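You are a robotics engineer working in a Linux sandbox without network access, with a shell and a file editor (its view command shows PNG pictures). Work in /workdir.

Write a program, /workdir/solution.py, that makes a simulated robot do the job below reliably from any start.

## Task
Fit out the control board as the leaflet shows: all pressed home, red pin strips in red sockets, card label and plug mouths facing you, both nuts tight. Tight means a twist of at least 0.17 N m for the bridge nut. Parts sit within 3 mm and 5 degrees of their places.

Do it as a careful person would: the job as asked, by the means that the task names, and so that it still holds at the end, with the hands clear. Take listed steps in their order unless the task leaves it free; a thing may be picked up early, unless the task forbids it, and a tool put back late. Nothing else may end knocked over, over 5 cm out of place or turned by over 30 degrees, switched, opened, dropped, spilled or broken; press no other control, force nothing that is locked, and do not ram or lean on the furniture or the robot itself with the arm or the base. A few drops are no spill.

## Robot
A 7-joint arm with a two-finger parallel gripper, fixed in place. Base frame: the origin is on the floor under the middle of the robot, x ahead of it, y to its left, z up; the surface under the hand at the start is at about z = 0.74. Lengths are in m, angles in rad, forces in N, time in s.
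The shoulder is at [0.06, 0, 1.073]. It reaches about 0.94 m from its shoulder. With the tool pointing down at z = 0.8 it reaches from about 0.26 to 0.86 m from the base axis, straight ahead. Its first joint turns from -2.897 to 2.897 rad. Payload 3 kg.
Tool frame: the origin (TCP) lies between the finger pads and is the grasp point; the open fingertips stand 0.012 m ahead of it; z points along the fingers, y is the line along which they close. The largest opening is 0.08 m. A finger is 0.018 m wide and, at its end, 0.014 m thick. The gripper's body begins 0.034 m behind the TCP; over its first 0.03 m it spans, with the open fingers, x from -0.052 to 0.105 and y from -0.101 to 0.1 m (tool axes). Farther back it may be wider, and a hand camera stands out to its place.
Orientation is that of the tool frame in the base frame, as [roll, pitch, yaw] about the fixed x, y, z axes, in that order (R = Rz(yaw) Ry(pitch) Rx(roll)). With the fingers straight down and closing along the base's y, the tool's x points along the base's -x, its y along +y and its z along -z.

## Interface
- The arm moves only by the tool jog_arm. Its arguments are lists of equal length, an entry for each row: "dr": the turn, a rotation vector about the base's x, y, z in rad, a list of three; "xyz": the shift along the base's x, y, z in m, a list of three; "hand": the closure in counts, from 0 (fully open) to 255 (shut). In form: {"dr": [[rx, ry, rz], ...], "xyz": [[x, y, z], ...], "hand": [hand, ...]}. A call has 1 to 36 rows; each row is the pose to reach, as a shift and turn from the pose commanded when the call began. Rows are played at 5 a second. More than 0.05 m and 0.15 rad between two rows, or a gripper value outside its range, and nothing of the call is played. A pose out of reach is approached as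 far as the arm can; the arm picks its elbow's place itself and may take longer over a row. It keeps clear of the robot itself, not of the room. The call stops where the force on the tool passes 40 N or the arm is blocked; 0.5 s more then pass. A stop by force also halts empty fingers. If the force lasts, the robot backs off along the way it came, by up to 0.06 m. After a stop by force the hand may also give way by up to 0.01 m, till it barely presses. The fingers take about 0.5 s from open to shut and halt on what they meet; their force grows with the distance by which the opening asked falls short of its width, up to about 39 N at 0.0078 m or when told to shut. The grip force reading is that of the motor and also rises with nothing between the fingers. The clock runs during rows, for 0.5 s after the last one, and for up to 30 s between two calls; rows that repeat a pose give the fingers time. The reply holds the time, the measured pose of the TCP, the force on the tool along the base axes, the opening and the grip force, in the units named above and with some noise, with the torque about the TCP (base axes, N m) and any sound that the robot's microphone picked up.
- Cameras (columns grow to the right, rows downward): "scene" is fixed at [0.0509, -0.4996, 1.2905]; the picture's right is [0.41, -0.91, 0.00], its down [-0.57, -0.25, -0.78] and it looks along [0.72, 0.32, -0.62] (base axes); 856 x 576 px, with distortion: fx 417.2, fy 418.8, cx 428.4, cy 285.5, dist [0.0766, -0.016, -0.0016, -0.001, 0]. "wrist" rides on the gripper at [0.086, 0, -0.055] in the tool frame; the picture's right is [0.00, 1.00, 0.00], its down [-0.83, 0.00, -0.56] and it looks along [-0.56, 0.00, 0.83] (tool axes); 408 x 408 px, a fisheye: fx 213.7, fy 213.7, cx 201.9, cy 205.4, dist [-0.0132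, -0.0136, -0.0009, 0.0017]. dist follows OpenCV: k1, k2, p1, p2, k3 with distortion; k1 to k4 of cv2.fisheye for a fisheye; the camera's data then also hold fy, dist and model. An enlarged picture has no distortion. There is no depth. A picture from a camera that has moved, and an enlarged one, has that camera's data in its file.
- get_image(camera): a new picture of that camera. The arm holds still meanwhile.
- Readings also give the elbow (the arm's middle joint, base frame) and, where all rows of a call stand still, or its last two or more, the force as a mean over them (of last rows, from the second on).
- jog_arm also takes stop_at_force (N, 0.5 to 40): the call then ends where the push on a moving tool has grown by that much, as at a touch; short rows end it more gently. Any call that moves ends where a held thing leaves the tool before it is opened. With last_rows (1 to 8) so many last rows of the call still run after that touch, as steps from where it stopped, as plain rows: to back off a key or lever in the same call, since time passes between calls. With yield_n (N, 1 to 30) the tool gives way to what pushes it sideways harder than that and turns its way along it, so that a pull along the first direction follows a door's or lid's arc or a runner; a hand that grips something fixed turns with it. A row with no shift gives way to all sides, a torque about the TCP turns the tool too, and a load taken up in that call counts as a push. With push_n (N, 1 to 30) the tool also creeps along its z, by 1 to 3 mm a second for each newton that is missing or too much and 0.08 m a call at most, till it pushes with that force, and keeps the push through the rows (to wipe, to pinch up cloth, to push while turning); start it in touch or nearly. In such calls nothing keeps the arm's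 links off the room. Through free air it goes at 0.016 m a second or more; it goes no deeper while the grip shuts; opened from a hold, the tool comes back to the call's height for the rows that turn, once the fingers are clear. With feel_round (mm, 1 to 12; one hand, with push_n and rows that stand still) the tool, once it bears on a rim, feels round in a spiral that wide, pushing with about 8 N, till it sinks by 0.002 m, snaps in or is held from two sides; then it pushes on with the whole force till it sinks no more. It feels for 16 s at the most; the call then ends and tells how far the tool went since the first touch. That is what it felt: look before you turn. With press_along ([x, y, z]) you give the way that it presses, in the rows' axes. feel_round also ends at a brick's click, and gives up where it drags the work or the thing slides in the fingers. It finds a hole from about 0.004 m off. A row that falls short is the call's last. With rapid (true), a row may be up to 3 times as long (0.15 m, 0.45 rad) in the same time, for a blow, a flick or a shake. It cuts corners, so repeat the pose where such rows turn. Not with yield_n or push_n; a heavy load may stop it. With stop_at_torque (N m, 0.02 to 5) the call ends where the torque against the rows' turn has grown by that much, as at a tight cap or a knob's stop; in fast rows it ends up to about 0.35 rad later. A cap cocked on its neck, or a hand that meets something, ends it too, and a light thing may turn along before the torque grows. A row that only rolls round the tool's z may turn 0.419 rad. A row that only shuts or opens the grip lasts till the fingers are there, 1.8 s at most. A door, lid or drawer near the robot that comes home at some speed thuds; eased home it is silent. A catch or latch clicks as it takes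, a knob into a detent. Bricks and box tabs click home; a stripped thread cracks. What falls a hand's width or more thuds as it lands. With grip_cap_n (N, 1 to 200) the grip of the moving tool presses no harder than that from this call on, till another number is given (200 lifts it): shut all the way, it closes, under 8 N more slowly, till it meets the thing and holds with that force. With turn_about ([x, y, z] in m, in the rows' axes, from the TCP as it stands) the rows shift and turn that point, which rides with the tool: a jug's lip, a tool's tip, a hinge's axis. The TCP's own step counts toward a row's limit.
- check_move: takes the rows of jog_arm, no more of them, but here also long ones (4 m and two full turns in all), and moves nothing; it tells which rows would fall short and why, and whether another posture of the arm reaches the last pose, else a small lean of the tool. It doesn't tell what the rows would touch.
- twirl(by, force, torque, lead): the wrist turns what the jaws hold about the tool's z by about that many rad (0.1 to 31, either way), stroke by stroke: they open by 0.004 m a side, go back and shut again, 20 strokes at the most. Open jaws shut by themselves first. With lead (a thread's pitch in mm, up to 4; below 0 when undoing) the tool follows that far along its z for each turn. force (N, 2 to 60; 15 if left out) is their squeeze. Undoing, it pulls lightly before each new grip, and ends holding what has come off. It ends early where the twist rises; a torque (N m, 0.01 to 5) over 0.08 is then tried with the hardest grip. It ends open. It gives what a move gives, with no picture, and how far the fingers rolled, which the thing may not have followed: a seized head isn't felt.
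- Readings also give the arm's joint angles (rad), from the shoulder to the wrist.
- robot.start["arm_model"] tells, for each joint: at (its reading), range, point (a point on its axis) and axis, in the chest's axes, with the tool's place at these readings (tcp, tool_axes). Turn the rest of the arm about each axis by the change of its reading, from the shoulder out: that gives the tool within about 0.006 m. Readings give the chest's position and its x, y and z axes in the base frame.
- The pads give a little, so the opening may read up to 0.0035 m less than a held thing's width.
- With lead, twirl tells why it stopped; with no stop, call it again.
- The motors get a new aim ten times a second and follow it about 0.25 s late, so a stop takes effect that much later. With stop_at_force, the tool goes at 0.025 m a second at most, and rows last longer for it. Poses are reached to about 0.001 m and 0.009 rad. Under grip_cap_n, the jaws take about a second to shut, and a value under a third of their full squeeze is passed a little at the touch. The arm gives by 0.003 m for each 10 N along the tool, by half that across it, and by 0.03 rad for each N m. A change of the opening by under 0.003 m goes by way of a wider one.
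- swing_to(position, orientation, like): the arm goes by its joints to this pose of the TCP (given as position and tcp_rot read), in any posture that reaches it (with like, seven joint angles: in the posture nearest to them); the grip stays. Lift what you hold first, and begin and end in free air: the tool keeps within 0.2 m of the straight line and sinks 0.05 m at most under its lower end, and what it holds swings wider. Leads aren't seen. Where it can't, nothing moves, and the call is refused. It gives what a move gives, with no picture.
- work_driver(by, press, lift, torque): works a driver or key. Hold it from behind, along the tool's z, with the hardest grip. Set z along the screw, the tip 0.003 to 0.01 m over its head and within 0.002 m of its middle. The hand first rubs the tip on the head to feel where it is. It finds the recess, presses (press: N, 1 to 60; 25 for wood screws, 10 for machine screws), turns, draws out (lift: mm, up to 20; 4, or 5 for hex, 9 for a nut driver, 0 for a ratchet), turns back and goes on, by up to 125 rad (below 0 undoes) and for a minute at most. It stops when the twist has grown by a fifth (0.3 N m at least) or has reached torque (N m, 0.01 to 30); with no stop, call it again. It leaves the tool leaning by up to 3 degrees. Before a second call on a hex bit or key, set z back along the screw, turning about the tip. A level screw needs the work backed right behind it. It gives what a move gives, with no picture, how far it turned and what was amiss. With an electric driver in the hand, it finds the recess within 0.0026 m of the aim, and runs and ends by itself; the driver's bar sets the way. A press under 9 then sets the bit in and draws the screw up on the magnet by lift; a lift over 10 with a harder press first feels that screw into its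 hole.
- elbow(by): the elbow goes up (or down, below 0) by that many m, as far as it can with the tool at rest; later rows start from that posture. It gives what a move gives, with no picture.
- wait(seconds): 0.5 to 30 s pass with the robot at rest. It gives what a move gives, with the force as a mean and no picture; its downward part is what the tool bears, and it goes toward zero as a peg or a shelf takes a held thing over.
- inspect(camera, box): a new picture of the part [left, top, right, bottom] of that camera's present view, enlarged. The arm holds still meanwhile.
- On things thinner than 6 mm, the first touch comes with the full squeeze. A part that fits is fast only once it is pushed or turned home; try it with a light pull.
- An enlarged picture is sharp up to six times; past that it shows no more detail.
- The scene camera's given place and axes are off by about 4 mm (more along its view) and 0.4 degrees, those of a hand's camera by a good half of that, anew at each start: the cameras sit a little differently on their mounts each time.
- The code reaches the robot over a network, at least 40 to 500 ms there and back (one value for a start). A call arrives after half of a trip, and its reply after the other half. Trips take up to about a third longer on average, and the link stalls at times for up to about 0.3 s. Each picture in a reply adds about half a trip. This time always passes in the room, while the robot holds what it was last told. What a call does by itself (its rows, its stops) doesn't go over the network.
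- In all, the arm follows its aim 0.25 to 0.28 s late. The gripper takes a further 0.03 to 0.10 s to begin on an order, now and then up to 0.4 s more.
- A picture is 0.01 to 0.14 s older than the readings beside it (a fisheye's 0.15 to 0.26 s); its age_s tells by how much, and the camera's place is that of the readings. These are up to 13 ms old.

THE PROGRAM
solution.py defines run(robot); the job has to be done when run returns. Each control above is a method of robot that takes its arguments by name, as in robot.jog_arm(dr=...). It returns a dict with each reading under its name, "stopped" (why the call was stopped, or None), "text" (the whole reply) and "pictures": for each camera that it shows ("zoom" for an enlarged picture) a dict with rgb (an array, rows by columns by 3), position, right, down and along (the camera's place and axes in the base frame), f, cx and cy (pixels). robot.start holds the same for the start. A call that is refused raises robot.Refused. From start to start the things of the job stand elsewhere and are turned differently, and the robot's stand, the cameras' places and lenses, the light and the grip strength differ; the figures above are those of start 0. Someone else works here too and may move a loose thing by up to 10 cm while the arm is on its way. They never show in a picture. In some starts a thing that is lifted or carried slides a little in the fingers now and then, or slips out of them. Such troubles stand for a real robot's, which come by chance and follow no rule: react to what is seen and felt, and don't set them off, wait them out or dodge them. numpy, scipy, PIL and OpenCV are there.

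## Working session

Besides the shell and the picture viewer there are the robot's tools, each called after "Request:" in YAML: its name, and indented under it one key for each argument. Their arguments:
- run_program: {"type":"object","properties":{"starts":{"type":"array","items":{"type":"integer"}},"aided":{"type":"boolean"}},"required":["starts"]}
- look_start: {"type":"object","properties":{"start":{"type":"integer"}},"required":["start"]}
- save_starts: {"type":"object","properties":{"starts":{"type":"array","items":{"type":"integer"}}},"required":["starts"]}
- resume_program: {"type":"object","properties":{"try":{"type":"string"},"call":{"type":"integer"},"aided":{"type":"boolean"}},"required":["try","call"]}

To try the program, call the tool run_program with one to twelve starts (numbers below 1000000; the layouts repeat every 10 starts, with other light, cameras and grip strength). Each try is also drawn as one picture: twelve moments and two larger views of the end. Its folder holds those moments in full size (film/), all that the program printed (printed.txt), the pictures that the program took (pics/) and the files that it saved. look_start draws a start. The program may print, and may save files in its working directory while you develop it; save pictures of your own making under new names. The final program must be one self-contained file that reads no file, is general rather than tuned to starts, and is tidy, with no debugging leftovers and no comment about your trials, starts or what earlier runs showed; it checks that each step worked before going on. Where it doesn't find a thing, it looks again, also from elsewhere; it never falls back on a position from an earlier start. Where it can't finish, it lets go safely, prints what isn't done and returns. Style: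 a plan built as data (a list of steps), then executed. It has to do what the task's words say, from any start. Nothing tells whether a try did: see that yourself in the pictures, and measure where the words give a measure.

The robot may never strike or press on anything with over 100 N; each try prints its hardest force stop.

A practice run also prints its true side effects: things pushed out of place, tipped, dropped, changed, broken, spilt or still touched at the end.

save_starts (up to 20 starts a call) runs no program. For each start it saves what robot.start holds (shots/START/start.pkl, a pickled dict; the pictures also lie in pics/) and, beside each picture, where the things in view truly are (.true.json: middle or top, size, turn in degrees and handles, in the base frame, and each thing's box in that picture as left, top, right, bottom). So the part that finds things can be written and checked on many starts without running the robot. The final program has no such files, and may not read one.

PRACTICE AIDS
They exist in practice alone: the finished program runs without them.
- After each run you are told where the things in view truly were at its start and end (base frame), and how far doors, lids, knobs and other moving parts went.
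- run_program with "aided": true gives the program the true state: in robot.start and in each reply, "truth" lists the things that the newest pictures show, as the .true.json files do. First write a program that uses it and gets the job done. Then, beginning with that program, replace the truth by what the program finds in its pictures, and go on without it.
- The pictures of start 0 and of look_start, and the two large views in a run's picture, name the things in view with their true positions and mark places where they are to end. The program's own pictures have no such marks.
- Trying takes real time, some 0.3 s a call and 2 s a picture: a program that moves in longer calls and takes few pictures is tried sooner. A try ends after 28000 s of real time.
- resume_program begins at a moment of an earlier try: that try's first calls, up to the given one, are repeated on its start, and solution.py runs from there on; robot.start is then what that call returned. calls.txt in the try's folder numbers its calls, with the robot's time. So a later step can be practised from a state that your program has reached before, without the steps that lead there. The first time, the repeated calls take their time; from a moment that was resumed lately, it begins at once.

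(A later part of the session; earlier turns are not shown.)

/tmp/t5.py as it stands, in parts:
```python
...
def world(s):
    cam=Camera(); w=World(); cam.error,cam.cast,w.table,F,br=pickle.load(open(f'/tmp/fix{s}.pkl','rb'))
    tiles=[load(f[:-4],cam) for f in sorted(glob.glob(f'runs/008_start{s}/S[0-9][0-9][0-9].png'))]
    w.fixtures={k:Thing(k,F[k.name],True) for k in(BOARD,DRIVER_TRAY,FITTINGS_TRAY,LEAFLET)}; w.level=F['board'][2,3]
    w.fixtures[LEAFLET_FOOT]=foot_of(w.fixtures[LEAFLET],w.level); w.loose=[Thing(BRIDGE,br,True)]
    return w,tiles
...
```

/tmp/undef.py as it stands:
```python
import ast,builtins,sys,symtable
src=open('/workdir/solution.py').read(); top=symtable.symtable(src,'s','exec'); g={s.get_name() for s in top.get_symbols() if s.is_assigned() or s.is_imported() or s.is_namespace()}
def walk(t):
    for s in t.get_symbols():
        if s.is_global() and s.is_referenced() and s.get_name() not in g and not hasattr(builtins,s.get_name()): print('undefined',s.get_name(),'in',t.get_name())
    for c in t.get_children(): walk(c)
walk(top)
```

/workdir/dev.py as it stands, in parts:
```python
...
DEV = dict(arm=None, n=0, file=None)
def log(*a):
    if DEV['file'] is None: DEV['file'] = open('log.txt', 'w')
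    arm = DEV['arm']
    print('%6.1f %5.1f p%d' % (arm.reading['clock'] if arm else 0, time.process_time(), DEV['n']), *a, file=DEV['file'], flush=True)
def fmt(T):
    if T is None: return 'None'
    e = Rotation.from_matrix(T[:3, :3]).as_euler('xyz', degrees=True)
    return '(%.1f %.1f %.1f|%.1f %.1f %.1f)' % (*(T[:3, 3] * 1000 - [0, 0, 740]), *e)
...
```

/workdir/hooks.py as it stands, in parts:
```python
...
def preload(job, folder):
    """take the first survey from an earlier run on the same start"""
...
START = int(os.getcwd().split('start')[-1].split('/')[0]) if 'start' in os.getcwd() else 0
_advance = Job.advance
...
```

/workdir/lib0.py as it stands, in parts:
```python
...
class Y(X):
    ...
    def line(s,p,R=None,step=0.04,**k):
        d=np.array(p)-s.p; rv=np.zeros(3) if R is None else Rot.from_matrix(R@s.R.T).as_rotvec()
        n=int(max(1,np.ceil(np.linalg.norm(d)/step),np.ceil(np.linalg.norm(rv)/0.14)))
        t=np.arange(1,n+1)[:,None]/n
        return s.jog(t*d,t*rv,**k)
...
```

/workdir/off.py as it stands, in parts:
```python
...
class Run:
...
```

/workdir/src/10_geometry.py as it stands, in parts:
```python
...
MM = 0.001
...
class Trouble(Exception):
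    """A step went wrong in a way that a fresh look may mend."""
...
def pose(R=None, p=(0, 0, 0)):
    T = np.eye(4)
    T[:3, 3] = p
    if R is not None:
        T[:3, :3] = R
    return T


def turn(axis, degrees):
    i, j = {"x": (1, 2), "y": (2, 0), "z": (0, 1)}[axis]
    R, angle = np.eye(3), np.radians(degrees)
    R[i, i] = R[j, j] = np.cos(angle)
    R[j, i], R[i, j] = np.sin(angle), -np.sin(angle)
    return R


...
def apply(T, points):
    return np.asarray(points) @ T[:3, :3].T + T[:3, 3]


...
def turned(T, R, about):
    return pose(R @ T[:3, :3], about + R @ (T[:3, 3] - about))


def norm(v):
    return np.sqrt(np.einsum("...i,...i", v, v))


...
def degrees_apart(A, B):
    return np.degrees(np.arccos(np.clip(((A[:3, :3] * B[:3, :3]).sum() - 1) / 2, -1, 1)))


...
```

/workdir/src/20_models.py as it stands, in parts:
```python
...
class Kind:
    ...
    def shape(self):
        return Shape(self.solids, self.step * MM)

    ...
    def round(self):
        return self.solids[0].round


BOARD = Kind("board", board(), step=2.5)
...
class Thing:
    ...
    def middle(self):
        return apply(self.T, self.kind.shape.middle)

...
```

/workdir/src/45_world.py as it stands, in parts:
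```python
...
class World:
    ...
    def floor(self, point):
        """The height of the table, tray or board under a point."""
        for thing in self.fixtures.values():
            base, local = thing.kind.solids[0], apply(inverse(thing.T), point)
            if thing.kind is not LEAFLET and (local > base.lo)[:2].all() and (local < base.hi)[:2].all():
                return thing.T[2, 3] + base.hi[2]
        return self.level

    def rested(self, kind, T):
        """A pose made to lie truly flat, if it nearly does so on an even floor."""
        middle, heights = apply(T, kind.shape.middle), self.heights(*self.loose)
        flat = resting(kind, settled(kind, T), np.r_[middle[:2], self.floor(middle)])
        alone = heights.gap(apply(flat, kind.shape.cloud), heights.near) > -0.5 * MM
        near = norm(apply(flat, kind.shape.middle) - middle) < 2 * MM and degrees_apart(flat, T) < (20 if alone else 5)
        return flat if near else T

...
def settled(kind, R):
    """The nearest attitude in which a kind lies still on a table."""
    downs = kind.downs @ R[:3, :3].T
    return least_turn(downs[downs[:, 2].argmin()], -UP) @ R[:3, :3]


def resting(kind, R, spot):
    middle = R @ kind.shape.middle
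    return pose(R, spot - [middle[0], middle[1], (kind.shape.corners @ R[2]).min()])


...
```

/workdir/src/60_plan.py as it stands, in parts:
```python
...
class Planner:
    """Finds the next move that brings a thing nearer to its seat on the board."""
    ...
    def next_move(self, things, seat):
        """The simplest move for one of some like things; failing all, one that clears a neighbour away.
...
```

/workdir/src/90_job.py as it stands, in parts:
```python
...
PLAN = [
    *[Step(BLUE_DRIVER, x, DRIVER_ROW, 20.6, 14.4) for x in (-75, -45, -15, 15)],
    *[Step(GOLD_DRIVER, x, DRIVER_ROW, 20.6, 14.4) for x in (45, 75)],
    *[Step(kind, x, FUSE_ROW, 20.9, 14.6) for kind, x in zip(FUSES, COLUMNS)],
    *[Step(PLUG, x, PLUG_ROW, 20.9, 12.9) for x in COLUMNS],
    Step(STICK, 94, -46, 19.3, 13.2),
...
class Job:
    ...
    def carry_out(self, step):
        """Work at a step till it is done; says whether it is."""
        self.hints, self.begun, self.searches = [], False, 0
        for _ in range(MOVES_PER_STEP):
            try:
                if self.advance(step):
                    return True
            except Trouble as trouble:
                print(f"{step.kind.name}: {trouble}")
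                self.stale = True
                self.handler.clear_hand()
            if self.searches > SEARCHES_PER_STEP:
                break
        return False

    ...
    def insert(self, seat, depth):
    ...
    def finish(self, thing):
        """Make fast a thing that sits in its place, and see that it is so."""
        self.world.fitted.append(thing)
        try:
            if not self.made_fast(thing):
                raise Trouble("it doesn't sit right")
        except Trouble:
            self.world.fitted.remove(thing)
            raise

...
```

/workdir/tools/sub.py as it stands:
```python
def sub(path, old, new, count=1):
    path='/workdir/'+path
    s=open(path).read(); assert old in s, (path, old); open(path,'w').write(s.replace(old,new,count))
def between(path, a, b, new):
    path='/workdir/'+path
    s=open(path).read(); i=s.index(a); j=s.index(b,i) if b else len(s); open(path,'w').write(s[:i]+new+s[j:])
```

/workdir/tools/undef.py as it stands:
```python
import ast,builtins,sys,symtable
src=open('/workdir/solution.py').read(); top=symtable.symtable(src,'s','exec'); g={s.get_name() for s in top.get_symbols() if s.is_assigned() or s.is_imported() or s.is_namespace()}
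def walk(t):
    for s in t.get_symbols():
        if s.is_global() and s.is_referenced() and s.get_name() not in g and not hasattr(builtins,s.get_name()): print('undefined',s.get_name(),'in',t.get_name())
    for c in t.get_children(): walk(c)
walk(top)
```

```bash
cd /workdir; cat dev.py hooks.py t_a.py mk.sh; cat /tmp/p1.py; cat mock.py
```

```text
# ================================================================ development aids (never in the final file)
import pickle, time, traceback
LOG, NAMED = [], {}
for _k in KIT + [BRIDGE, BOARD, DRIVER_TRAY, FITTINGS_TRAY, LEAFLET, LEAFLET_FOOT]: NAMED[_k.name] = _k
DEV = dict(arm=None, n=0, file=None)
def log(*a):
    if DEV['file'] is None: DEV['file'] = open('log.txt', 'w')
    arm = DEV['arm']
    print('%6.1f %5.1f p%d' % (arm.reading['clock'] if arm else 0, time.process_time(), DEV['n']), *a, file=DEV['file'], flush=True)
def fmt(T):
    if T is None: return 'None'
    e = Rotation.from_matrix(T[:3, :3]).as_euler('xyz', degrees=True)
    return '(%.1f %.1f %.1f|%.1f %.1f %.1f)' % (*(T[:3, 3] * 1000 - [0, 0, 740]), *e)
def fmtm(m): return 's%.0f e%.2f c%.2f l%.0f d%.0f' % (m.score, m.edges, m.colour, m.length, m.lead)
def after(cls, name):
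    def deco(f):
        old = getattr(cls, name)
        def new(self, *a, **k):
            try: r = old(self, *a, **k)
            except Trouble as t:
                log('TROUBLE in', name, str(t)[:150]); raise
            f(self, r, *a, **k); return r
        setattr(cls, name, new)
    return deco
@after(Arm, '__init__')
def _(self, r, *a): DEV['arm'] = self
@after(View, '__init__')
def _(self, r, picture, camera, opening):
    if DEV['arm'] is None or DEV.get('offline'): return
    DEV['n'] += 1; self.n = DEV['n']
    d = {k: v for k, v in picture.items() if k != 'rgb'}; d['opening'] = opening; d['truth'] = DEV.get('truth')
    d['png'] = cv2.imencode('.png', np.ascontiguousarray(picture['rgb']))[1]
    with open('views.pkl' if DEV['n'] <= 150 else 'views%d.pkl' % ((DEV['n'] - 1) // 150), 'ab') as f: pickle.dump(d, f)
def snapshot(world, tag):
    arm = DEV['arm']; c = arm.camera
    def T(t): return (t.kind.name, t.T, t.exact, [v.n for v in t.views])
    d = dict(tag=tag, clock=arm.reading['clock'], table=world.table, level=world.level, fixtures=[T(t) for t in world.fixtures.values()],
             loose=[T(t) for t in world.loose], fitted=[T(t) for t in world.fitted], camera=dict(vars(c)), reading={k: v for k, v in arm.reading.items() if k not in ('pictures',)},
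             start={k: v for k, v in arm.robot.start.items() if k != 'pictures'})
    with open('worlds.pkl', 'ab') as f: pickle.dump(d, f)
@after(World, 'identify')
def _(self, r, kinds, point, views, *a, **k):
    log('identify', np.round(point * 1000 - [0, 0, 740]), [v.n for v in views], *['%s %s %s;' % (kd.name, fmtm(m), fmt(m.T) if i == 0 else '') for i, (kd, m) in enumerate(r[:2])])
@after(Lookout, 'calibrate')
def _(self, r): log('calibrated', np.round(self.camera.error * 1000, 1), fmt(self.world.fixtures[BOARD].T))
@after(Lookout, 'sweep')
def _(self, r): log('swept', r[0][0].n)
@after(Lookout, 'survey')
def _(self, r, *a): log('surveyed; missing', [k.name for k in self.missing()]); snapshot(self.world, 'survey')
@after(Arm, 'swing')
def _(self, r, goal, q): log('swing', np.round(self.q - q, 2))
@after(Arm, 'travel')
def _(self, r, goal):
    q = self.chain.posture(goal); e = norm((self.T - goal)[:3, 3])
    if q is None or np.abs(self.q - q).max() > 0.4 or e > 2 * MM: log('travel', fmt(goal), 'err %.1f' % (e * 1000), None if q is None else np.round(self.q - q, 2))
def rel(T):
    B = DEV['arm'].world.fixtures[BOARD].T; L = inverse(B) @ T
    return '[%.1f %.1f %.1f|%.1f %.1f %.1f]' % (*(L[:3, 3] * 1000), *Rotation.from_matrix(L[:3, :3]).as_euler('xyz', degrees=True))
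def showmove(m):
    if m is None: return 'NONE'
    W0 = m.start @ m.pinch.G; W1 = m.goal @ m.pinch.G; p = lambda W: np.degrees(np.arcsin(W[2, 0]))
    return '%s %s %s -> %s [%s y%.0f p%.0f>y%.0f p%.0f a%.0f w%.1f o%.1f c%.1f]' % (m.way, m.thing.kind.name, fmt(m.thing.T), np.round(m.goal[:2, 3] * 1000), 'xyz'[np.abs(m.pinch.G[:3, 1]).argmax()], wrapped(yaw_of(W0)), p(W0), wrapped(yaw_of(W1)), p(W1), m.pinch.area, m.pinch.width * 1000, m.opening * 1000, m.cost)
@after(Planner, 'next_move')
def _(self, r, things, seat):
    log('MOVE', showmove(r))
    if not DEV.get('offline'): snapshot(self.world, 'move')
_match = match
def match(*a, **k):
    DEV['m'] = _match(*a, **k); DEV['ms'] = DEV.get('ms', [])[-8:] + [DEV['m']]; return DEV['m']
def wrap(cls, name, note):
    old = getattr(cls, name)
    def new(self, *a, **k):
        pre = dict(load=DEV['arm'].load and DEV['arm'].load.T.copy(), T=DEV['arm'].T)
        try: r = old(self, *a, **k)
        except Trouble as t:
            log('TROUBLE in', name, str(t)[:150], fmtm(DEV['m']) if 'm' in DEV else ''); raise
        note(self, r, pre, *a, **k); return r
    setattr(cls, name, new)
wrap(Lookout, 'examine', lambda s, r, pre, t: log('examined', t.kind.name, fmtm(DEV['m']), fmt(t.T)))
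class Spy:
    def __init__(s, robot): s.r = robot
    def __getattr__(s, n):
        f = getattr(s.r, n)
        if n in ('start', 'Refused'): return f
        def g(**k):
            r = f(**k); DEV['truth'] = r.get('truth')
            d = {a: b for a, b in r.items() if a not in ('pictures', 'text', 'chest axes', 'chest position')}
            d['call'] = (n, {a: (len(b), b[-1]) if a in ('xyz', 'dr', 'hand') else b for a, b in k.items()})
            if 'feel_round' in k or n == 'twirl' or r.get('stopped') or r.get('heard'): d['text'] = r['text']
            with open('calls.pkl', 'ab') as h: pickle.dump(d, h)
            if n == 'twirl': log(' twirl', k, 'z %.1f' % (r['position'][2] * 1000 - 740), r.get('fingers rolled'), r.get('strokes'), r['moment'], 'q7 %.2f' % r['joint angles'][6], r.get('heard') or '', str(r['stopped'])[:90])
            elif (r.get('stopped') or r.get('heard')) and not (DEV.get('quiet') and 'as much as was asked' in str(r.get('stopped'))): log('   !', n, r.get('heard') or '', str(r.get('stopped') or '')[:130], r['ft_force'])
            if r.get('clock', 0) > DEV.get('limit', 1e9): raise SystemError('time limit')
            return r
        return g
_run = run
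def run(robot):
    try: _run(Spy(robot))
    except Exception: traceback.print_exc(); log(traceback.format_exc())
    snapshot(DEV['arm'].world, 'end'); import resource; print(resource.getrusage(0).ru_maxrss // 1024, 'MB', round(DEV['arm'].reading['clock']), 's', round(time.process_time()), 'cpu', DEV['n'], 'pics')
import os
TRUE_NAME = {'blue driver': 'blue stepper', 'gold driver': 'gold stepper', 'nut': 'nut', 'plug': 'plug', 'relay': 'relay', 'radio module': 'radio', 'memory card': 'card', 'memory stick': 'stick', 'fan bridge': 'fan bridge', 'board': 'control board'}
def truly(thing):
    """the true thing nearest to an estimated one: offset of its middle (mm, in the thing's axes), yaw and tilt"""
    ts = [t for t in DEV.get('truth') or () if 'centre' in t and max(t['size']) < 2.2 * thing.kind.shape.radius + 0.004]
    if not ts: return 'no truth'
    c = apply(thing.T, thing.kind.shape.corners); mid = (c.min(0) + c.max(0)) / 2
    t = min(ts, key=lambda t: norm(np.array(t['centre']) - mid))
    return 'TRUE %s d%s dyaw %.0f tilt %s/%.0f z%s' % (t['name'][:14], np.round((np.array(t['centre']) - mid) @ (thing.T[:3, :3] if thing.tilt < 30 else np.eye(3)) * 1000, 1), wrapped(t['yaw'] - heading(thing.T[:3, 0])), t['tilt'], thing.tilt, np.round(np.array(t['foot_top_z']) * 1000 - 740))
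wrap(Handler, 'come_over', lambda s, r, pre, m: log(' over', fmtm(DEV['m']), np.round(r * 1000, 2), truly(m.thing)))
wrap(Handler, 'take', lambda s, r, pre, m: log(' took %.1f' % (s.arm.opening * 1000), np.round((s.arm.load.T @ m.pinch.G)[:3, 3] * 1000, 2)))
wrap(Handler, 'weight', lambda s, r, pre, *a: a and log(' weight %.2f' % r))
def _load(s, r, pre, view):
    if degrees_between(s.carried().middle - view.eye, -UP) < 30: return log(' load unseen', truly(s.carried()))
    m = DEV['ms'][-5]; c = s.arm.load.kind.shape.middle; was = Thing(s.arm.load.kind, s.arm.T @ pre['load'])
    log(' load', fmtm(m), np.round((apply(m.T, c) - was.middle) @ was.T[:3, :3] * 1000, 2), [round(x.score) for x in DEV['ms'][-5:]], ('ADOPTED %.1f' % ((s.carried().T - was.T)[2, 3] * 1000)) * (not np.allclose(pre['load'], s.arm.load.T)), truly(was))
wrap(Arm, 'stand_off', lambda s, r, pre, ground, *a: log('  off %.1f -> %.1f' % ((pre['T'][2, 3] - ground) * 1000, (s.T[2, 3] - ground) * 1000), np.round(s.force, 1)))
wrap(Handler, 'comes_alone', lambda s, r, pre, e: r or log(' CAUGHT'))
wrap(Handler, 'check_load', _load)
wrap(Handler, 'check_fixture', lambda s, r, pre, f, view: log(' fixture', fmtm(DEV['m']), np.round((inverse(f.T) @ DEV['m'].T)[:2, 3] * 1000, 2)))
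def _push(s, r, pre, force, rows, **o):
    log('  push', force, ' '.join('%s%s' % (k[0], v) for k, v in o.items()), (rel(s.T @ s.load.T) if s.load else rel(s.T)) if BOARD in s.world.fixtures else '', 'd', np.round((s.T - pre['T'])[:3, 3] * 1000, 1), np.round(s.force, 1), s.reading.get('heard') or '')
wrap(Arm, 'push', _push)
for _n in ('slip_in', 'set_down', 'slide', 'leave', 'lower_round', 'grip', 'clear_hand', 'set_aside', 'put_back', 'lower', 'press_home', 'release', 'descend', 'tighten'): wrap(Handler, _n, lambda *a, **k: None)
wrap(Handler, 'press_top', lambda s, r, pre, t: log(' top', r))
wrap(Handler, 'is_fast', lambda s, r, pre: log(' fast?', r))
def preload(job, folder):
    """take the first survey from an earlier run on the same start"""
    def pickles(f):
        out = []
        with open(f, 'rb') as h:
            while True:
                try: out.append(pickle.load(h))
                except EOFError: return out
    w = next(w for w in pickles(folder + '/worlds.pkl') if w['tag'] in ('survey', 'end')); raw = pickles(folder + '/views.pkl'); cache = {}
    vars(job.arm.camera).update(w['camera']); W = job.world; W.table, W.level = w['table'], w['level']
    def view(n):
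        if n not in cache: d = dict(raw[n - 1]); d['rgb'] = cv2.imdecode(d['png'], 1); cache[n] = View(d, job.arm.camera, d['opening'])
        return cache[n]
    mk = lambda t: Thing(NAMED[t[0]], t[1], t[2], [view(n) for n in t[3]])
    W.fixtures = {NAMED[t[0]]: mk(t) for t in w['fixtures']}; W.loose = [mk(t) for t in w['loose']]
    job.lookout.calibrated, job.lookout.surveys, job.stale = True, 1, False
wrap(Lookout, 'sits_right', lambda s, r, pre, t: log('FITTED', t.kind.name, r, fmtm(DEV['ms'][-2]), rel(DEV['ms'][-2].T), 'tight', fmtm(DEV['m']), truly(t)))
START = int(os.getcwd().split('start')[-1].split('/')[0]) if 'start' in os.getcwd() else 0
_advance = Job.advance
class Skip(Exception): pass
def advance(self, step):
    if DEV.get('step') is not step: DEV['step'], DEV['t0'] = step, self.arm.reading['clock']; log('=== STEP', PLAN.index(step), step.kind.name)
    if self.arm.reading['clock'] - DEV['t0'] > DEV.get('step_limit', 1e9): log('SKIPPED'); print('SKIPPED', step.kind.name); return True
    return _advance(self, step)
Job.advance = advance
_top = Handler.press_top
def press_top(self, t):
    DEV['quiet'] = True
    try: return _top(self, t)
    finally: DEV['quiet'] = False
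Handler.press_top = press_top
DEV['limit'] = 3700; DEV['step_limit'] = 800
#!/bin/bash
cd /workdir && cat src/[0-9]*.py dev.py hooks.py "$@" > solution.py && python -c "import solution" && echo built
exec(open('/workdir/off.py').read())
def show(m): 
    W0=m.start@m.pinch.G; W1=m.goal@m.pinch.G; p=lambda W:np.degrees(np.arcsin(W[2,0]))
    if m.way=='drag': return 'drag%s'%np.round((m.goal-m.start)[:2,3]*1000)
    sk=degrees_apart(m.start,m.thing.T); sd=norm(apply(m.start,m.thing.kind.shape.middle)-m.thing.middle)*1000
    return '%s[%s p%.0f>%.0f a%.0f c%.1f%s]'%(m.way[:3],'xyz'[np.abs(m.pinch.G[:3,1]).argmax()],p(W0),p(W1),m.pinch.area,m.cost,' skew%.0f side%.0f'%(sk,sd) if sd>1 or(sk>10 and not m.thing.kind.round) else '')
for s in map(int,sys.argv[1:]):
    r=Run('02[01]_start%d'%s); W=r.world; P=Planner(W,r.chain); t0=time.process_time(); out=[]
    for st in PLAN:
        S=W.fixtures[BOARD].T@pose(p=np.array([st.x,st.y,st.home])*MM); line=[]; t1=time.process_time()
        for it in range(5):
            things=[t for t in W.loose if t.kind is st.kind]
            m=things and P.next_move(things,S)
            if not m:
                line.append('NONE '+' '.join(fmt(t.T) for t in things))
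                if things: W.loose.remove(things[0])
                break
            k=m.thing.kind; W.loose.remove(m.thing)
            if m.way!='socket' or m.cost>2.5: line.append(('' if k is st.kind else k.name)+show(m))
            if m.way=='socket': W.fitted.append(Thing(k,m.goal,True)); break
            T=m.goal; R=settled(k,T); W.loose.append(Thing(k,T if m.way=='drag' else pose(R,T[:3,3]) if m.way=='holder' else resting(k,R,np.r_[apply(T,k.shape.middle)[:2],W.level]),True))
        if line: out.append(st.kind.name[:6]+':'+' '.join(line)+' %.0fs'%(time.process_time()-t1))
    print(s,'%.0fs'%(time.process_time()-t0),*[o for o in out if len(o)>45 or 'NONE' in o or 'skew' in o],sep='\n   ',flush=True)
"""flow smoke test of solution.py (dev build) with a kinematic stand-in for the robot; vision is stubbed to agree"""
import sys, os, pickle, numpy as np, importlib.util, traceback
folder = '/workdir/runs/' + (sys.argv[1] if len(sys.argv) > 1 else '030_start28'); P_FAULT = float(sys.argv[2]) if len(sys.argv) > 2 else 0
d = '/tmp/mock_start' + folder.split('start')[-1]; os.system('rm -rf %s; mkdir -p %s' % (d, d)); os.chdir(d)
spec = importlib.util.spec_from_file_location('S', '/workdir/solution.py'); S = importlib.util.module_from_spec(spec); sys.modules['S'] = S; spec.loader.exec_module(S)
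rng = np.random.default_rng(int(sys.argv[3]) if len(sys.argv) > 3 else 0)
start = pickle.load(open('/workdir/shots/0/start.pkl', 'rb'))
class Robot:
    class Refused(Exception): pass
    def __init__(s):
        s.start = start; s.chain = S.Chain(start); s.q = np.array(start['joint angles']); s.clock = 0; s.open = .08; s.tw = 0
        s.T = S.pose(S.Rotation.from_euler('xyz', start['tcp_rot']).as_matrix(), start['position'])
    def reply(s, **k):
        return {'position': s.T[:3, 3].tolist(), 'tcp_rot': S.Rotation.from_matrix(s.T[:3, :3]).as_euler('xyz').tolist(), 'joint angles': s.q.tolist(), 'opening': s.open,
                'ft_force': [0, 0, 0], 'moment': [0, 0, 0], 'clock': s.clock, 'stopped': None, 'text': '', **k}
    def jog_arm(s, xyz, dr, hand, **o):
        assert 1 <= len(xyz) <= 36
        steps = np.diff([[0] * 3] + xyz, axis=0); assert S.norm(steps).max() <= 0.05, steps
        s.clock += len(xyz) / 5 + 1; T0 = s.T; fn = [f.name for f in traceback.extract_stack()]; H = JOB[0].handler
        for p, r in list(zip(xyz, dr))[::-1][::4][::-1]:
            s.T = S.pose(S.rotmat(r) @ T0[:3, :3], T0[:3, 3] + p); s.q = s.chain.solve(s.T, s.q)[0]
        s.open = .08 * (1 - hand[-1] / 255)
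        if H.arm.load or 'take' in fn and 'come_over' not in fn: s.open = max(s.open, H.taken.pinch.width)
        if rng.random() < P_FAULT and 'feel_level' not in fn:
            if H.arm.load and rng.random() < .5: s.open = 0; return s.reply(stopped='the held thing left the tool')
            return s.reply(stopped='force')
        if 'stop_at_force' in o and fn[-4:-2].count('press_top') + ('press_top' in fn and 'come_down_on' not in fn): s.T[2, 3] += .004; return s.reply(stopped='as much as was asked')
        if 'push_n' in o and 'slip_in' in fn and o['push_n'] == 4: s.T[2, 3] -= {'nut': .01, 'fan bridge': .019}.get(H.arm.load.kind.name, .008)
        return s.reply(heard='snap') if o.get('push_n', 0) >= 18 and rng.random() > 10 * P_FAULT else s.reply()
    def swing_to(s, position, orientation, like):
        s.T = S.pose(S.Rotation.from_euler('xyz', orientation).as_matrix(), position); s.q = np.array(like); return s.reply()
    def twirl(s, **k):
        s.tw += 1; s.open = .036; s.clock += 60; return s.reply(stopped='the twist at the wrist rose to the torque asked for' if s.tw % 3 == 0 else None)
    def inspect(s, camera, box):
        F = s.T @ JOB[0].arm.camera.mount; s.clock += 1
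        return s.reply(pictures={'zoom': dict(rgb=np.zeros((64, 64, 3), np.uint8), position=F[:3, 3], right=F[:3, 0], down=F[:3, 1], along=F[:3, 2], f=100, cx=32, cy=32)})
    def wait(s, seconds): return s.reply()
JOB = []; init = S.Job.__init__
def _init(self, robot): init(self, robot); JOB.append(self)
S.Job.__init__ = _init
S.fit = lambda shape, T, *a, **k: T
S._match = lambda shape, T, views, *a: S.Match(T, 500, .9, .9, 200, len(views))
def restock(W):
    H = JOB[0].handler; L = JOB[0].lookout; m = MOVE[0]; k = m.thing.kind
    if k not in L.missing(): return
    T = m.goal if m.way != 'socket' or JOB[0].begun and rng.random() < .5 else m.thing.T
    if m.way == 'table': T = S.resting(k, S.settled(k, T), np.r_[S.apply(T, k.shape.middle)[:2], W.level if k is not S.CARD else T[2, 3] - .001])
    W.loose.append(S.Thing(k, S.pose(S.settled(k, T), T[:3, 3]), True))
MOVE = [None]; nm = S.Planner.next_move
def next_move(self, *a): MOVE[0] = nm(self, *a); return MOVE[0]
S.Planner.next_move = next_move
survey = S.Lookout.survey
def stub(self, *a):
    if not self.world.fixtures: S.preload(JOB[0], folder)
    else: restock(self.world)
S.Lookout.sweep = lambda self: ([], [])
S.colour_cast = lambda views: np.zeros(2)
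S.Lookout.refit_fixtures = lambda self, *a: stub(self)
S.Lookout.still_there = lambda *a: True
S.find_bridge = lambda *a: None
S.Lookout.take_stock = lambda self, places: (self.look_at(places), restock(self.world))
S.DEV['limit'] = S.DEV['step_limit'] = 1e9
S.run(Robot())
```

```bash
cd /workdir; cat > /tmp/ed2.py <<'EOF'
import sys; sys.path.insert(0,'/tmp')
from sub import *
sub('src/90_job.py', '''        """Work at a step till it is done; says whether it is."""''', '''        """Work at a step till it is done; says whether it is. Whatever goes wrong, the hand is cleared and the table looked over."""''')
sub('src/90_job.py', '''            except Trouble as trouble:
                print(f"{step.kind.name}: {trouble}")''', '''            except Exception as trouble:
                print(f"{step.kind.name}: {trouble}")''')
sub('src/90_job.py', '''        except Trouble:
            self.world.fitted.remove(thing)
            raise''', '''        except Exception:
            self.world.fitted.remove(thing)
            raise''')
sub('src/45_world.py', '''        """A pose made to lie truly flat, if it nearly does so on an even floor."""
''', '''        """A pose made to lie truly flat, if it nearly does so on an even floor; in a holder, a thing may lean."""
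        if kind.holders and T[2, 2] > 0.7:
            return T
''')
sub('dev.py', "raise SystemError('time limit')", "raise SystemExit('time limit')")
sub('dev.py', "except Exception: traceback.print_exc()", "except BaseException: traceback.print_exc()")
sub('hooks.py', '''    return _advance(self, step)
''', '''    try: return _advance(self, step)
    except Trouble as t: log('STEP TROUBLE', str(t)[:150]); raise
    except Exception: log('BUG', traceback.format_exc()); raise
''')
EOF
python /tmp/ed2.py; ./mk.sh t_a.py; python /tmp/undef.py
cat > /tmp/p1.py <<'EOF'
exec(open('/workdir/off.py').read())
rng=np.random.default_rng(1)
def show(m): 
    W0=m.start@m.pinch.G; W1=m.goal@m.pinch.G; p=lambda W:np.degrees(np.arcsin(W[2,0]))
    if m.way in('drag','rake'): return '%s%s%s'%(m.way,np.round(m.thing.middle[:2]*1000),np.round((m.goal-m.start)[:2,3]*1000))
    sk=degrees_apart(m.start,m.thing.T); sd=norm(apply(m.start,m.thing.kind.shape.middle)-m.thing.middle)*1000
    return '%s[%s p%.0f>%.0f a%.0f c%.1f%s]'%(m.way[:3],'xyz'[np.abs(m.pinch.G[:3,1]).argmax()],p(W0),p(W1),m.pinch.area,m.cost,' skew%.0f side%.0f'%(sk,sd) if sd>1 or(sk>10 and not m.thing.kind.round) else '')
for s in map(int,sys.argv[1:]):
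    r=Run('02[01]_start%d'%s); W=r.world; P=Planner(W,r.chain); t0=time.process_time(); out=[]
    for st in PLAN:
        S=W.fixtures[BOARD].T@pose(p=np.array([st.x,st.y,st.home])*MM); line=[]; t1=time.process_time()
        for it in range(7):
            things=[t for t in W.loose if t.kind is st.kind]
            m=things and P.next_move(things,S)
            if not m:
                line.append('NONE '+' '.join(fmt(t.T) for t in things))
                if things: W.loose.remove(things[0])
                break
            k=m.thing.kind; W.loose.remove(m.thing)
            if m.way!='socket' or m.cost>2.5: line.append(('' if k is st.kind else k.name)+show(m))
            if m.way=='socket': W.fitted.append(Thing(k,m.goal,True)); break
            T=m.goal; R=settled(k,T)
            if m.way=='rake': T=turned(T,turn('z',rng.uniform(-30,30)),apply(T,k.shape.middle))
            W.loose.append(Thing(k,T if m.way in('drag','rake') else pose(R,T[:3,3]) if m.way=='holder' else resting(k,R,np.r_[apply(T,k.shape.middle)[:2],W.level]),True))
        if line: out.append(st.kind.name[:6]+':'+' '.join(line)+' %.0fs'%(time.process_time()-t1))
    print(s,'%.0fs'%(time.process_time()-t0),*[o for o in out if len(o)>45 or 'NONE' in o or 'skew' in o],sep='\n   ',flush=True)
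EOF
(timeout 550 python /tmp/p1.py 4 | grep -v MOVE > /tmp/o4.txt &) ; timeout 550 python /tmp/p1.py 0 6 | grep -v MOVE; cat /tmp/o4.txt
```

```text
built
0
   19s
   blue f:tab[x p-7>-3 a38 c3.5] hol[x p51>-36 a18 c8.1] 3s
   yellow:drag[ 723. -147.][21. 21.] tab[x p-13>-12 a34 c3.7] hol[x p51>-36 a18 c8.1] 3s
6
   19s
   red fu:tab[x p-0>-0 a50 c2.8] hol[x p51>-36 a16 c7.9] 1s
   blue f:drag[ 767. -245.][21.  0.] tab[x p1>-0 a49 c2.8] hol[x p51>-36 a16 c7.9] 3s
   yellow:tab[x p-0>0 a49 c4.4] hol[x p51>-36 a16 c7.9] 2s
4
   30s
   blue d:tab[x p50>50 a910 c9.7 skew0 side19] 4s
   red fu:tab[z p-0>-0 a412 c6.0 skew0 side18] hol[x p51>-36 a16 c7.9] 7s
   blue f:tab[x p2>0 a49 c2.8] hol[x p51>-36 a16 c7.9] 2s
```

```bash
cd /workdir; sed -i "s/if len(o)>45 or 'NONE' in o or 'skew' in o/if len(o)>int(os.environ.get('L',45)) or 'NONE' in o or 'skew' in o/" /tmp/p1.py; grep -n "^import" off.py | head -3; (L=0 timeout 550 python /tmp/p1.py 0 1 2 3 4 | grep -v MOVE > /tmp/o4.txt &) ; L=0 timeout 550 python /tmp/p1.py 5 6 7 8 9| grep -v MOVE >/tmp/o5.txt; sleep 15; cat /tmp/o4.txt /tmp/o5.txt | cut -c1-150; tail -qn1 runs/031_start*/printed.txt
```

```text
2:import glob,pickle,time,sys,os
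0
   18s
   blue d:tab[x p47>48 a51 c5.2] 0s
   gold d:tab[x p33>33 a81 c4.0] 0s
   red fu:hol[x p50>-36 a20 c8.3] 1s
   blue f:tab[x p-7>-3 a38 c3.5] hol[x p51>-36 a18 c8.1] 3s
   yellow:drag[ 723. -147.][21. 21.] tab[x p-13>-12 a34 c3.7] hol[x p51>-36 a18 c8.1] 3s
   plug:tab[x p-24>-24 a186 c2.7] 0s
   radio :tab[y p-0>0 a90 c2.5] 1s
   nut:tab[y p-0>-0 a70 c2.2] 2s
1
   35s
   blue d:tab[x p-8>-9 a115 c2.6] 0s
   gold d:tab[x p-18>-18 a92 c3.4] 1s
   gold d:tab[y p-37>54 a34 c10.8] 23s
   red fu:tab[x p2>0 a49 c2.8] hol[x p51>-33 a16 c8.5] 3s
   blue f:tab[x p-1>9 a38 c3.1] hol[x p51>-33 a16 c8.5] 1s
   yellow:drag[ 542. -140.][  5. -20.] hol[x p-32>51 a22 c8.4] 2s
   plug:tab[y p-28>-27 a194 c2.9] 0s
   radio :tab[y p-1>0 a90 c2.5] 0s
   nut:tab[x p0>-0 a42 c3.0] 3s
2
   15s
   blue d:tab[y p39>39 a68 c4.3] 0s
   blue d:tab[x p44>44 a26 c5.2] tab[x p55>-39 a42 c8.1] 1s
   red fu:hol[x p51>-36 a22 c7.4] 0s
   blue f:tab[x p33>30 a17 c5.5] hol[x p51>-36 a16 c7.9] 2s
   yellow:drag[ 553. -283.][12. 43.] tab[x p-0>0 a50 c2.8] hol[x p51>-36 a16 c7.9] 8s
   plug:tab[y p-7>-6 a184 c2.1] 0s
   radio :NONE  0s
   relay:tab[y p1>-0 a324 c1.5] 1s
   nut:tab[x p-0>0 a70 c2.2] 1s
3
   10s
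   blue d:tab[x p-0>0 a125 c2.2] 0s
   gold d:tab[x p-0>0 a125 c2.2] 1s
   red fu:tab[x p1>0 a20 c3.7] hol[x p51>-33 a16 c8.5] 2s
   blue f:hol[x p51>-33 a24 c7.9] 1s
   yellow:tab[x p20>18 a27 c4.6] hol[x p51>-33 a16 c8.5] 3s
   plug:tab[x p-1>0 a195 c1.7] 0s
   radio :tab[y p0>-0 a90 c2.4] 0s
   nut:tab[y p-0>0 a70 c2.2] 1s
4
   15s
   blue d:tab[x p0>-0 a125 c2.2] 0s
   blue d:tab[y p-15>-15 a84 c3.0] 0s
   blue d:tab[y p-24>-24 a68 c3.8] 0s
   blue d:tab[x p51>51 a919 c10.1 skew0 side19] 3s
   red fu:tab[z p-0>-0 a319 c6.0 skew0 side17] hol[x p51>-36 a16 c7.9] 5s
   blue f:tab[x p2>0 a49 c2.8] hol[x p51>-36 a16 c7.9] 1s
   yellow:hol[x p50>-36 a18 c8.4] 0s
   plug:tab[x p-31>54 a138 c7.4] 1s
   radio :tab[y p-0>0 a90 c2.5] 0s
   relay:tab[x p-34>54 a199 c5.6] 1s
   nut:tab[y p-0>0 a70 c2.2] 1s
5
   24s
   blue d:tab[x p1>1 a32 c3.4] tab[x p-34>54 a52 c9.0] 4s
   gold d:tab[x p36>36 a80 c4.2] 1s
   gold d:tab[y p42>42 a64 c4.5] 0s
   red fu:tab[x p2>0 a49 c2.9] hol[x p51>-36 a16 c7.9] 2s
   blue f:tab[x p2>0 a50 c2.8] hol[x p51>-36 a16 c7.9] 3s
   yellow:drag[ 791. -224.][ 26. -15.] tab[x p-1>-0 a49 c2.9] hol[x p-33>51 a18 c8.8] 3s
   plug:tab[x p-0>0 a195 c1.7] 1s
   radio :tab[y p1>-0 a90 c2.4] 1s
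   nut:tab[x p-0>0 a70 c2.2] 2s
   nut:tab[y p-30>-30 a67 c3.7] 1s
6
   18s
   blue d:tab[y p37>37 a1384 c6.0 skew0 side1] 8s
   red fu:tab[x p-0>-0 a50 c2.8] hol[x p51>-36 a16 c7.9] 2s
   blue f:drag[ 767. -245.][21.  0.] tab[x p1>-0 a49 c2.8] hol[x p51>-36 a16 c7.9] 4s
   yellow:tab[x p-0>0 a49 c4.4] hol[x p51>-36 a16 c7.9] 1s
   plug:tab[y p0>-0 a248 c1.5] 0s
   radio :tab[y p0>0 a90 c2.7] 0s
   fan br:tab[y p-0>0 a112 c4.7] 1s
   nut:tab[y p-9>-9 a62 c2.6] 1s
7
   9s
   blue d:tab[x p0>-0 a112 c2.4] 1s
   gold d:tab[x p1>-0 a115 c2.3] 0s
   red fu:hol[x p50>-36 a20 c7.9] 0s
   blue f:tab[x p0>-6 a42 c3.0] hol[x p51>-36 a16 c7.9] 2s
   yellow:drag[ 628. -178.][-12. -43.] tab[x p0>0 a49 c2.8] hol[x p51>-36 a16 c7.9] 2s
   plug:tab[y p0>-0 a198 c1.8] 0s
   radio :tab[y p-0>0 a90 c2.5] 0s
   nut:tab[x p-0>0 a70 c2.2] 1s
   nut:tab[x p12>12 a68 c2.7] 1s
8
   11s
   blue d:tab[x p-0>0 a125 c2.2] 0s
   blue d:tab[x p0>-0 a125 c2.3] 0s
   red fu:drag[ 552. -295.][ 0. 30.] tab[x p1>0 a50 c2.8] hol[x p51>-36 a16 c7.9] 2s
   blue f:tab[x p0>0 a49 c2.8] hol[x p51>-36 a16 c7.9] 1s
   yellow:tab[z p-1>0 a10 c6.5] hol[x p51>-36 a16 c7.9] 3s
   plug:tab[x p-19>-18 a160 c2.6] 0s
   radio :tab[y p0>-0 a90 c2.4] 0s
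   nut:tab[x p-0>-0 a70 c2.2] 2s
   nut:tab[y p-5>-6 a68 c2.4] 1s
9
   39s
   blue d:tab[y p-0>-0 a110 c2.1] 0s
   red fu:tab[x p-35>-36 a11 c6.7] hol[x p51>-33 a16 c8.5] 1s
   blue f:tab[x p16>-12 a34 c3.8] hol[x p51>-33 a16 c8.5] 5s
   yellow:tab[x p-1>3 a45 c3.1] hol[x p51>-33 a16 c8.5] 2s
   plug:tab[x p-1>0 a195 c1.7] 0s
   plug:tab[x p-11>-9 a138 c2.3] 0s
   radio :tab[x p-1>-1 a28 c3.3] tab[x p53>-36 a20 c14.0] 28s
   relay:NONE  0s
   fan br:soc[y p0>-0 a56 c2.7] 0s
   nut:tab[y p0>0 a70 c2.2] 1s
423 MB 3378 s 435 cpu 374 pics
411 MB 3650 s 405 cpu 355 pics
428 MB 3478 s 503 cpu 543 pics
401 MB 3245 s 293 cpu 293 pics
415 MB 3603 s 374 cpu 383 pics
413 MB 2909 s 299 cpu 336 pics
415 MB 3218 s 373 cpu 368 pics
421 MB 3700 s 460 cpu 474 pics
```

```bash
cd /workdir; cat > /tmp/q.py <<'EOF'
exec(open('/workdir/off.py').read())
for name in ['020_start3','030_start24','030_start20','030_start26','030_start21','030_start29']:
    W=Run(name).world
    print(name, [(t.kind.name[:6], *np.round(t.middle[:2]*1000).astype(int).tolist(), round(t.tilt)) for t in W.loose if 'driver' in t.kind.name or name.endswith('29')], len(W.loose))
EOF
python /tmp/q.py
```

```text
020_start3 [('blue d', 675, 459, 0), ('blue d', 737, 301, 2), ('blue d', 784, 90, 1), ('blue d', 555, 147, 1), ('gold d', 555, -11, 0), ('gold d', 558, 107, 0)] 19
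030_start24 [('blue d', 703, 536, 0), ('blue d', 820, 323, 1), ('blue d', 735, 231, 1), ('blue d', 867, 355, 0), ('gold d', 536, 111, 0), ('gold d', 687, 296, 0)] 19
030_start20 [('blue d', 634, 207, 0), ('blue d', 410, 198, 0), ('blue d', 473, 19, 0), ('blue d', 881, 336, 0), ('gold d', 433, 236, 0), ('gold d', 865, 286, 0)] 19
030_start26 [('blue d', 742, -7, 0), ('blue d', 749, 114, 0), ('gold d', 621, 375, 0), ('blue d', 717, 166, 1), ('blue d', 830, 312, 0), ('gold d', 594, 234, 0)] 19
030_start21 [('blue d', 769, -10, 0), ('blue d', 532, 112, 0), ('blue d', 829, 297, 0), ('blue d', 396, 246, 0), ('gold d', 754, 472, 0), ('gold d', 508, 424, 106)] 19
030_start29 [('fan br', 470, 402, 1), ('blue d', 729, 435, 0), ('blue d', 661, 345, 0), ('blue d', 717, 393, 1), ('blue d', 569, 357, 0), ('gold d', 496, 87, 0), ('gold d', 656, 383, 0), ('plug', 619, -138, 1), ('nut', 732, -184, 0), ('radio ', 746, -388, 113), ('plug', 560, 55, 2), ('plug', 772, -76, 1), ('blue f', 536, -290, 113), ('red fu', 866, -275, 89), ('nut', 386, -232, 0), ('memory', 582, -267, 3), ('relay', 508, -131, 1), ('memory', 582, -325, 0), ('yellow', 695, -277, 98)] 19
```

```bash
cd /workdir; cat > t_b.py <<'EOF'
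TESTS = {3: ('020_start3', [(0, (737, 301)), 6, 7, 8]), 24: ('030_start24', [(0, (867, 355)), 6, 9, 15]), 20: ('030_start20', [(0, (881, 336)), (4, (865, 286)), 8, 13]),
         26: ('030_start26', [(0, (830, 312)), (1, (717, 166)), 13, 12, 7]), 21: ('030_start21', [6, 7, 8, (4, (508, 424))]), 29: ('030_start29', [6, 7, 8, 14]),
         28: ('030_start28', [16, 17, 18, 8]), 22: (None, [14, 8, 7, 6])}
def _run(robot):
    folder, steps = TESTS[START]; job = Job(robot)
    if folder: preload(job, '/workdir/runs/' + folder)
    every = job.candidates
    for s in steps:
        number, near = s if isinstance(s, tuple) else (s, None); step = PLAN[number]; others = []
        if near:
            like = sorted((t.middle for t in job.world.loose if t.kind is step.kind), key=lambda m: norm(m[:2] - np.array(near) * MM)); others = like[1:]
        def only(step):
            things = [t for t in every(step) if all(norm((t.middle - o)[:2]) > 10 * MM for o in others)]
            if not things: job.searches += 1; raise Trouble('target not in sight')
            return things
        job.candidates = only
        print('step', number, job.carry_out(step))
DEV['limit'] = 1150; DEV['step_limit'] = 600
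EOF
./mk.sh t_a.py; python /tmp/undef.py; (time python mock.py 030_start28 0.004 1) 2>&1 | tail -15; grep -c . /tmp/mock_start28/log.txt; grep -A12 BUG /tmp/mock_start28/log.txt | head -30
```

```text
built
yellow fuse: force
plug: force
nut: force
The board is fitted out.
196 MB 2251 s 27 cpu 145 pics

real	0m26.821s
user	0m26.689s
sys	0m0.246s
384
```

```bash
cd /workdir; ./mk.sh t_b.py; python /tmp/undef.py; python mock.py 030_start28 0 1 2>&1 | tail -8
```

```text
built
Still running in the background as job /tmp/bash_jobs.1000/f54874625846 (pid 2291).
```

```bash
tail -5 /tmp/mock_start28/log.txt | cut -c1-200; ps aux | grep python | head; cat /tmp/bash_jobs.1000/f54874625846/stdout
```

```text
 848.6 514.5 p76 MOVE table yellow fuse (369.2 350.8 2.1|-87.5 -0.0 94.7) -> [369. 351.] [x y5 p-0>y5 p-0 a50 w19.1 o29.1 c2.8]
 853.6 514.5 p77  over s500 e0.90 c0.90 l200 dinf [0. 0. 0.] no truth
 860.4 514.5 p77   off 0.8 -> 0.8 [0 0 0]
 868.0 514.5 p77  took 19.1 [0. 0. 0.]
 877.8 514.5 p77   push 2  [-276.1 -244.2 3.5|-87.5 -0.0 -179.6] d [0. 0. 0.] [0 0 0] 
agent     2326  0.0  0.0   4320  2700 ?        S    12:58   0:00 grep python
built
```

```bash
kill -- -$(cat /tmp/bash_jobs.1000/f54874625846/pid); grep -E "STEP|MOVE|TROUBLE" /tmp/mock_start28/log.txt | cut -c1-220
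```

```text
   0.0   1.3 p37 === STEP 16 fan bridge
  16.8   3.6 p41 MOVE socket fan bridge (538.7 380.2 9.6|-0.0 -0.0 59.9) -> [673.  97.] [y y60 p-0>y-86 p-0 a72 w44.0 o54.0 c0.0]
  63.4   3.7 p44 === STEP 17 nut
  63.4   4.4 p44 MOVE socket nut (550.3 -156.0 3.8|-0.0 0.0 -14.7) -> [665. 202.] [y y-15 p0>y-86 p-0 a70 w23.2 o33.2 c0.0]
 309.0   4.7 p51 === STEP 18 nut
 309.0   6.1 p51 MOVE table nut (786.2 -370.7 0.6|-0.0 0.0 -53.0) -> [ 400. -300.] [y y-8 p-6>y7 p-6 a68 w23.2 o32.4 c2.5]
 358.0   6.5 p54 MOVE socket nut (400.0 -300.0 0.1|0.0 -0.0 7.0) -> [681.  -9.] [y y142 p-0>y-86 p-0 a70 w23.2 o32.4 c0.0]
 613.4   6.8 p61 === STEP 8 yellow fuse
 613.4  10.4 p61 MOVE table blue driver (758.7 146.4 -0.1|0.0 0.0 71.8) -> [ 400. -300.] [x y-18 p0>y12 p-0 a125 w14.0 o30.3 c2.2]
 661.2  11.0 p64 MOVE table yellow fuse (770.3 116.5 1.5|-88.9 0.6 -173.9) -> [359. 359.] [z y6 p-1>y6 p0 a10 w18.4 o28.5 c6.5]
 712.8 114.2 p67 MOVE table yellow fuse (359.0 359.1 2.1|-87.5 -0.0 -173.9) -> [369. 351.] [x y96 p-0>y6 p-0 a50 w19.1 o29.1 c2.8]
 762.2 250.0 p70 MOVE table yellow fuse (369.1 351.0 2.1|-87.5 0.0 96.1) -> [369. 351.] [x y6 p-0>y6 p-0 a50 w19.1 o29.1 c2.8]
 804.2 379.7 p73 MOVE table yellow fuse (369.1 351.0 2.1|-87.5 -0.0 96.1) -> [369. 351.] [x y1 p-0>y0 p-0 a314 w19.6 o37.8 c6.0]
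 848.6 514.5 p76 MOVE table yellow fuse (369.2 350.8 2.1|-87.5 -0.0 94.7) -> [369. 351.] [x y5 p-0>y5 p-0 a50 w19.1 o29.1 c2.8]
```

```bash
cd /workdir; cat off.py; sed -n 1,182p src/20_models.py | grep -n -iE "holder|FUSE" 
```

```text
"""offline helpers on the real modules"""
import glob,pickle,time,sys,os
for f in sorted(glob.glob('/workdir/src/[0-9]*.py'))+['/workdir/dev.py']: exec(compile(open(f).read(),f,'exec'))
DEV['offline']=True; DEV['file']=sys.stdout
def pickles(f):
    out=[]
    with open(f,'rb') as h:
        while True:
            try: out.append(pickle.load(h))
            except EOFError: return out
class Run:
    def __init__(s,d,which=-1):
        s.dir=d if os.path.isdir(d) else glob.glob(f'/workdir/runs/{d}*')[0]
        s.raw=sum((pickles(f) for f in sorted(glob.glob(s.dir+'/views*.pkl'),key=lambda f:(len(f),f))),[]); s.snaps=pickles(s.dir+'/worlds.pkl'); s.cache={}; s.use(which)
    def use(s,which):
        w=s.snaps[which]; s.snap=w; s.cam=Camera.__new__(Camera); vars(s.cam).update(w['camera']); s.chain=Chain(w['start'])
        W=s.world=World(); W.table,W.level=w['table'],w['level']
        mk=lambda t: Thing(NAMED[t[0]],t[1],t[2],[s.view(n) for n in t[3]])
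        W.fixtures={NAMED[t[0]]:mk(t) for t in w['fixtures']}; W.loose=[mk(t) for t in w['loose']]; W.fitted=[mk(t) for t in w['fitted']]
        return W
    def view(s,n):
        if n not in s.cache:
            d=dict(s.raw[n-1]); d['rgb']=cv2.imdecode(d['png'],1); v=s.cache[n]=View(d,s.cam,d['opening']); v.n=n
        return s.cache[n]
def draw(v,items=(),k=1.0,g=0.7,crop=None,size=200):
    im=(255*(v.rgb/255.)**g).astype(np.uint8); o=np.zeros(2)
    if crop is not None:
        c=v.pixels(crop[0]); h=crop[1]*v.scale(crop[0]); k=size/(2*h); o=c-h
        im=cv2.warpAffine(im,np.array([[k,0,-k*o[0]],[0,k,-k*o[1]]]),(size,size),flags=cv2.INTER_CUBIC)
    else: im=cv2.warpAffine(im,np.array([[k,0,0],[0,k,0]],float),(int(im.shape[1]*k),int(im.shape[0]*k)),flags=cv2.INTER_CUBIC)
    for sh,T in items:
        for u in outline(sh,T,v)[1]: cv2.circle(im,tuple(np.round((u-o)*k*16).astype(int)),9,(255,0,255),-1,cv2.LINE_AA,4)
    return im[::-1,::-1].copy()
def label(im,t):
    for i,l in enumerate(str(t).split('\n')): cv2.putText(im,l,(2,11+12*i),0,.38,(0,0,0),3); cv2.putText(im,l,(2,11+12*i),0,.38,(255,255,0),1)
    return im
def tile(ims,cols,name='/tmp/a.png'):
    ims=list(ims)
    while len(ims)%cols: ims.append(ims[0]*0)
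    cv2.imwrite(name,np.vstack([np.hstack(ims[i:i+cols]) for i in range(0,len(ims),cols)])[:,:,::-1])
class Fake:
    class Refused(Exception): pass
def fake_arm(r):
    a=Arm.__new__(Arm); a.robot=Fake(); a.world=r.world; a.reading=r.snap['reading']; a.chain=r.chain; a.camera=r.cam; a.asked=.08; a.load=None; return a
7:DRIVER_ROW, FUSE_ROW, PLUG_ROW = 40, -4, -46
10:TRAY_FLOOR, HOLDER_TOP = 4, 12.5
25:def fuse(colour):
80:        solids += [box("black", x, FUSE_ROW, 18.05, 4.63, DECK, 20.9), box(colour, x, FUSE_ROW, 26.4, 9.4, DECK, DECK),
85:def tray(holders, rails=()):
89:    for x, y, wide, deep, top in holders:
94:DRIVER_HOLDERS = [(x, y + 6.35 * s, 24, 6.9, HOLDER_TOP) for x in (-75, 0, 75) for y in (80, 10) for s in SIDES]
95:FUSE_HOLDERS = [(x, 80, 20.1, 6.8, HOLDER_TOP) for x in (-90, -30, 30)]
96:CARD_HOLDER, STICK_HOLDER = (30, -70, 30, 8, 16), (88, -70, 14.2, 8.2, 11.2)
97:PLUG_HOLDERS = [(x, 5, 19.8, 12.9, HOLDER_TOP) for x in (-90, -30, 30)]
98:OTHER_HOLDERS = [(x, -70 + row * s, wide, 6.9, HOLDER_TOP) for x, row, wide in ((-90, 4.5, 21), (-30, 9, 24)) for s in SIDES]
106:    holders: list = ()          # trays and their holders that it stands in, if it can't stand on the table
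135:DRIVER_TRAY = Kind("driver tray", tray(DRIVER_HOLDERS, (-75, 75)), step=2.5)
136:FITTINGS_TRAY = Kind("fittings tray", tray(FUSE_HOLDERS + PLUG_HOLDERS + OTHER_HOLDERS + [CARD_HOLDER, STICK_HOLDER]), step=2.5)
137:BLADE_SLOTS = [(FITTINGS_TRAY, holder) for holder in FUSE_HOLDERS] + [(DRIVER_TRAY, holder) for holder in DRIVER_HOLDERS[::2]]
140:FUSES = [Kind(colour + " fuse", fuse(colour), holders=BLADE_SLOTS) for colour in ("red", "blue", "yellow")]
144:CARD = Kind("memory card", card(), True, [(FITTINGS_TRAY, CARD_HOLDER)])
145:STICK = Kind("memory stick", stick(), holders=[(FITTINGS_TRAY, STICK_HOLDER)])
```

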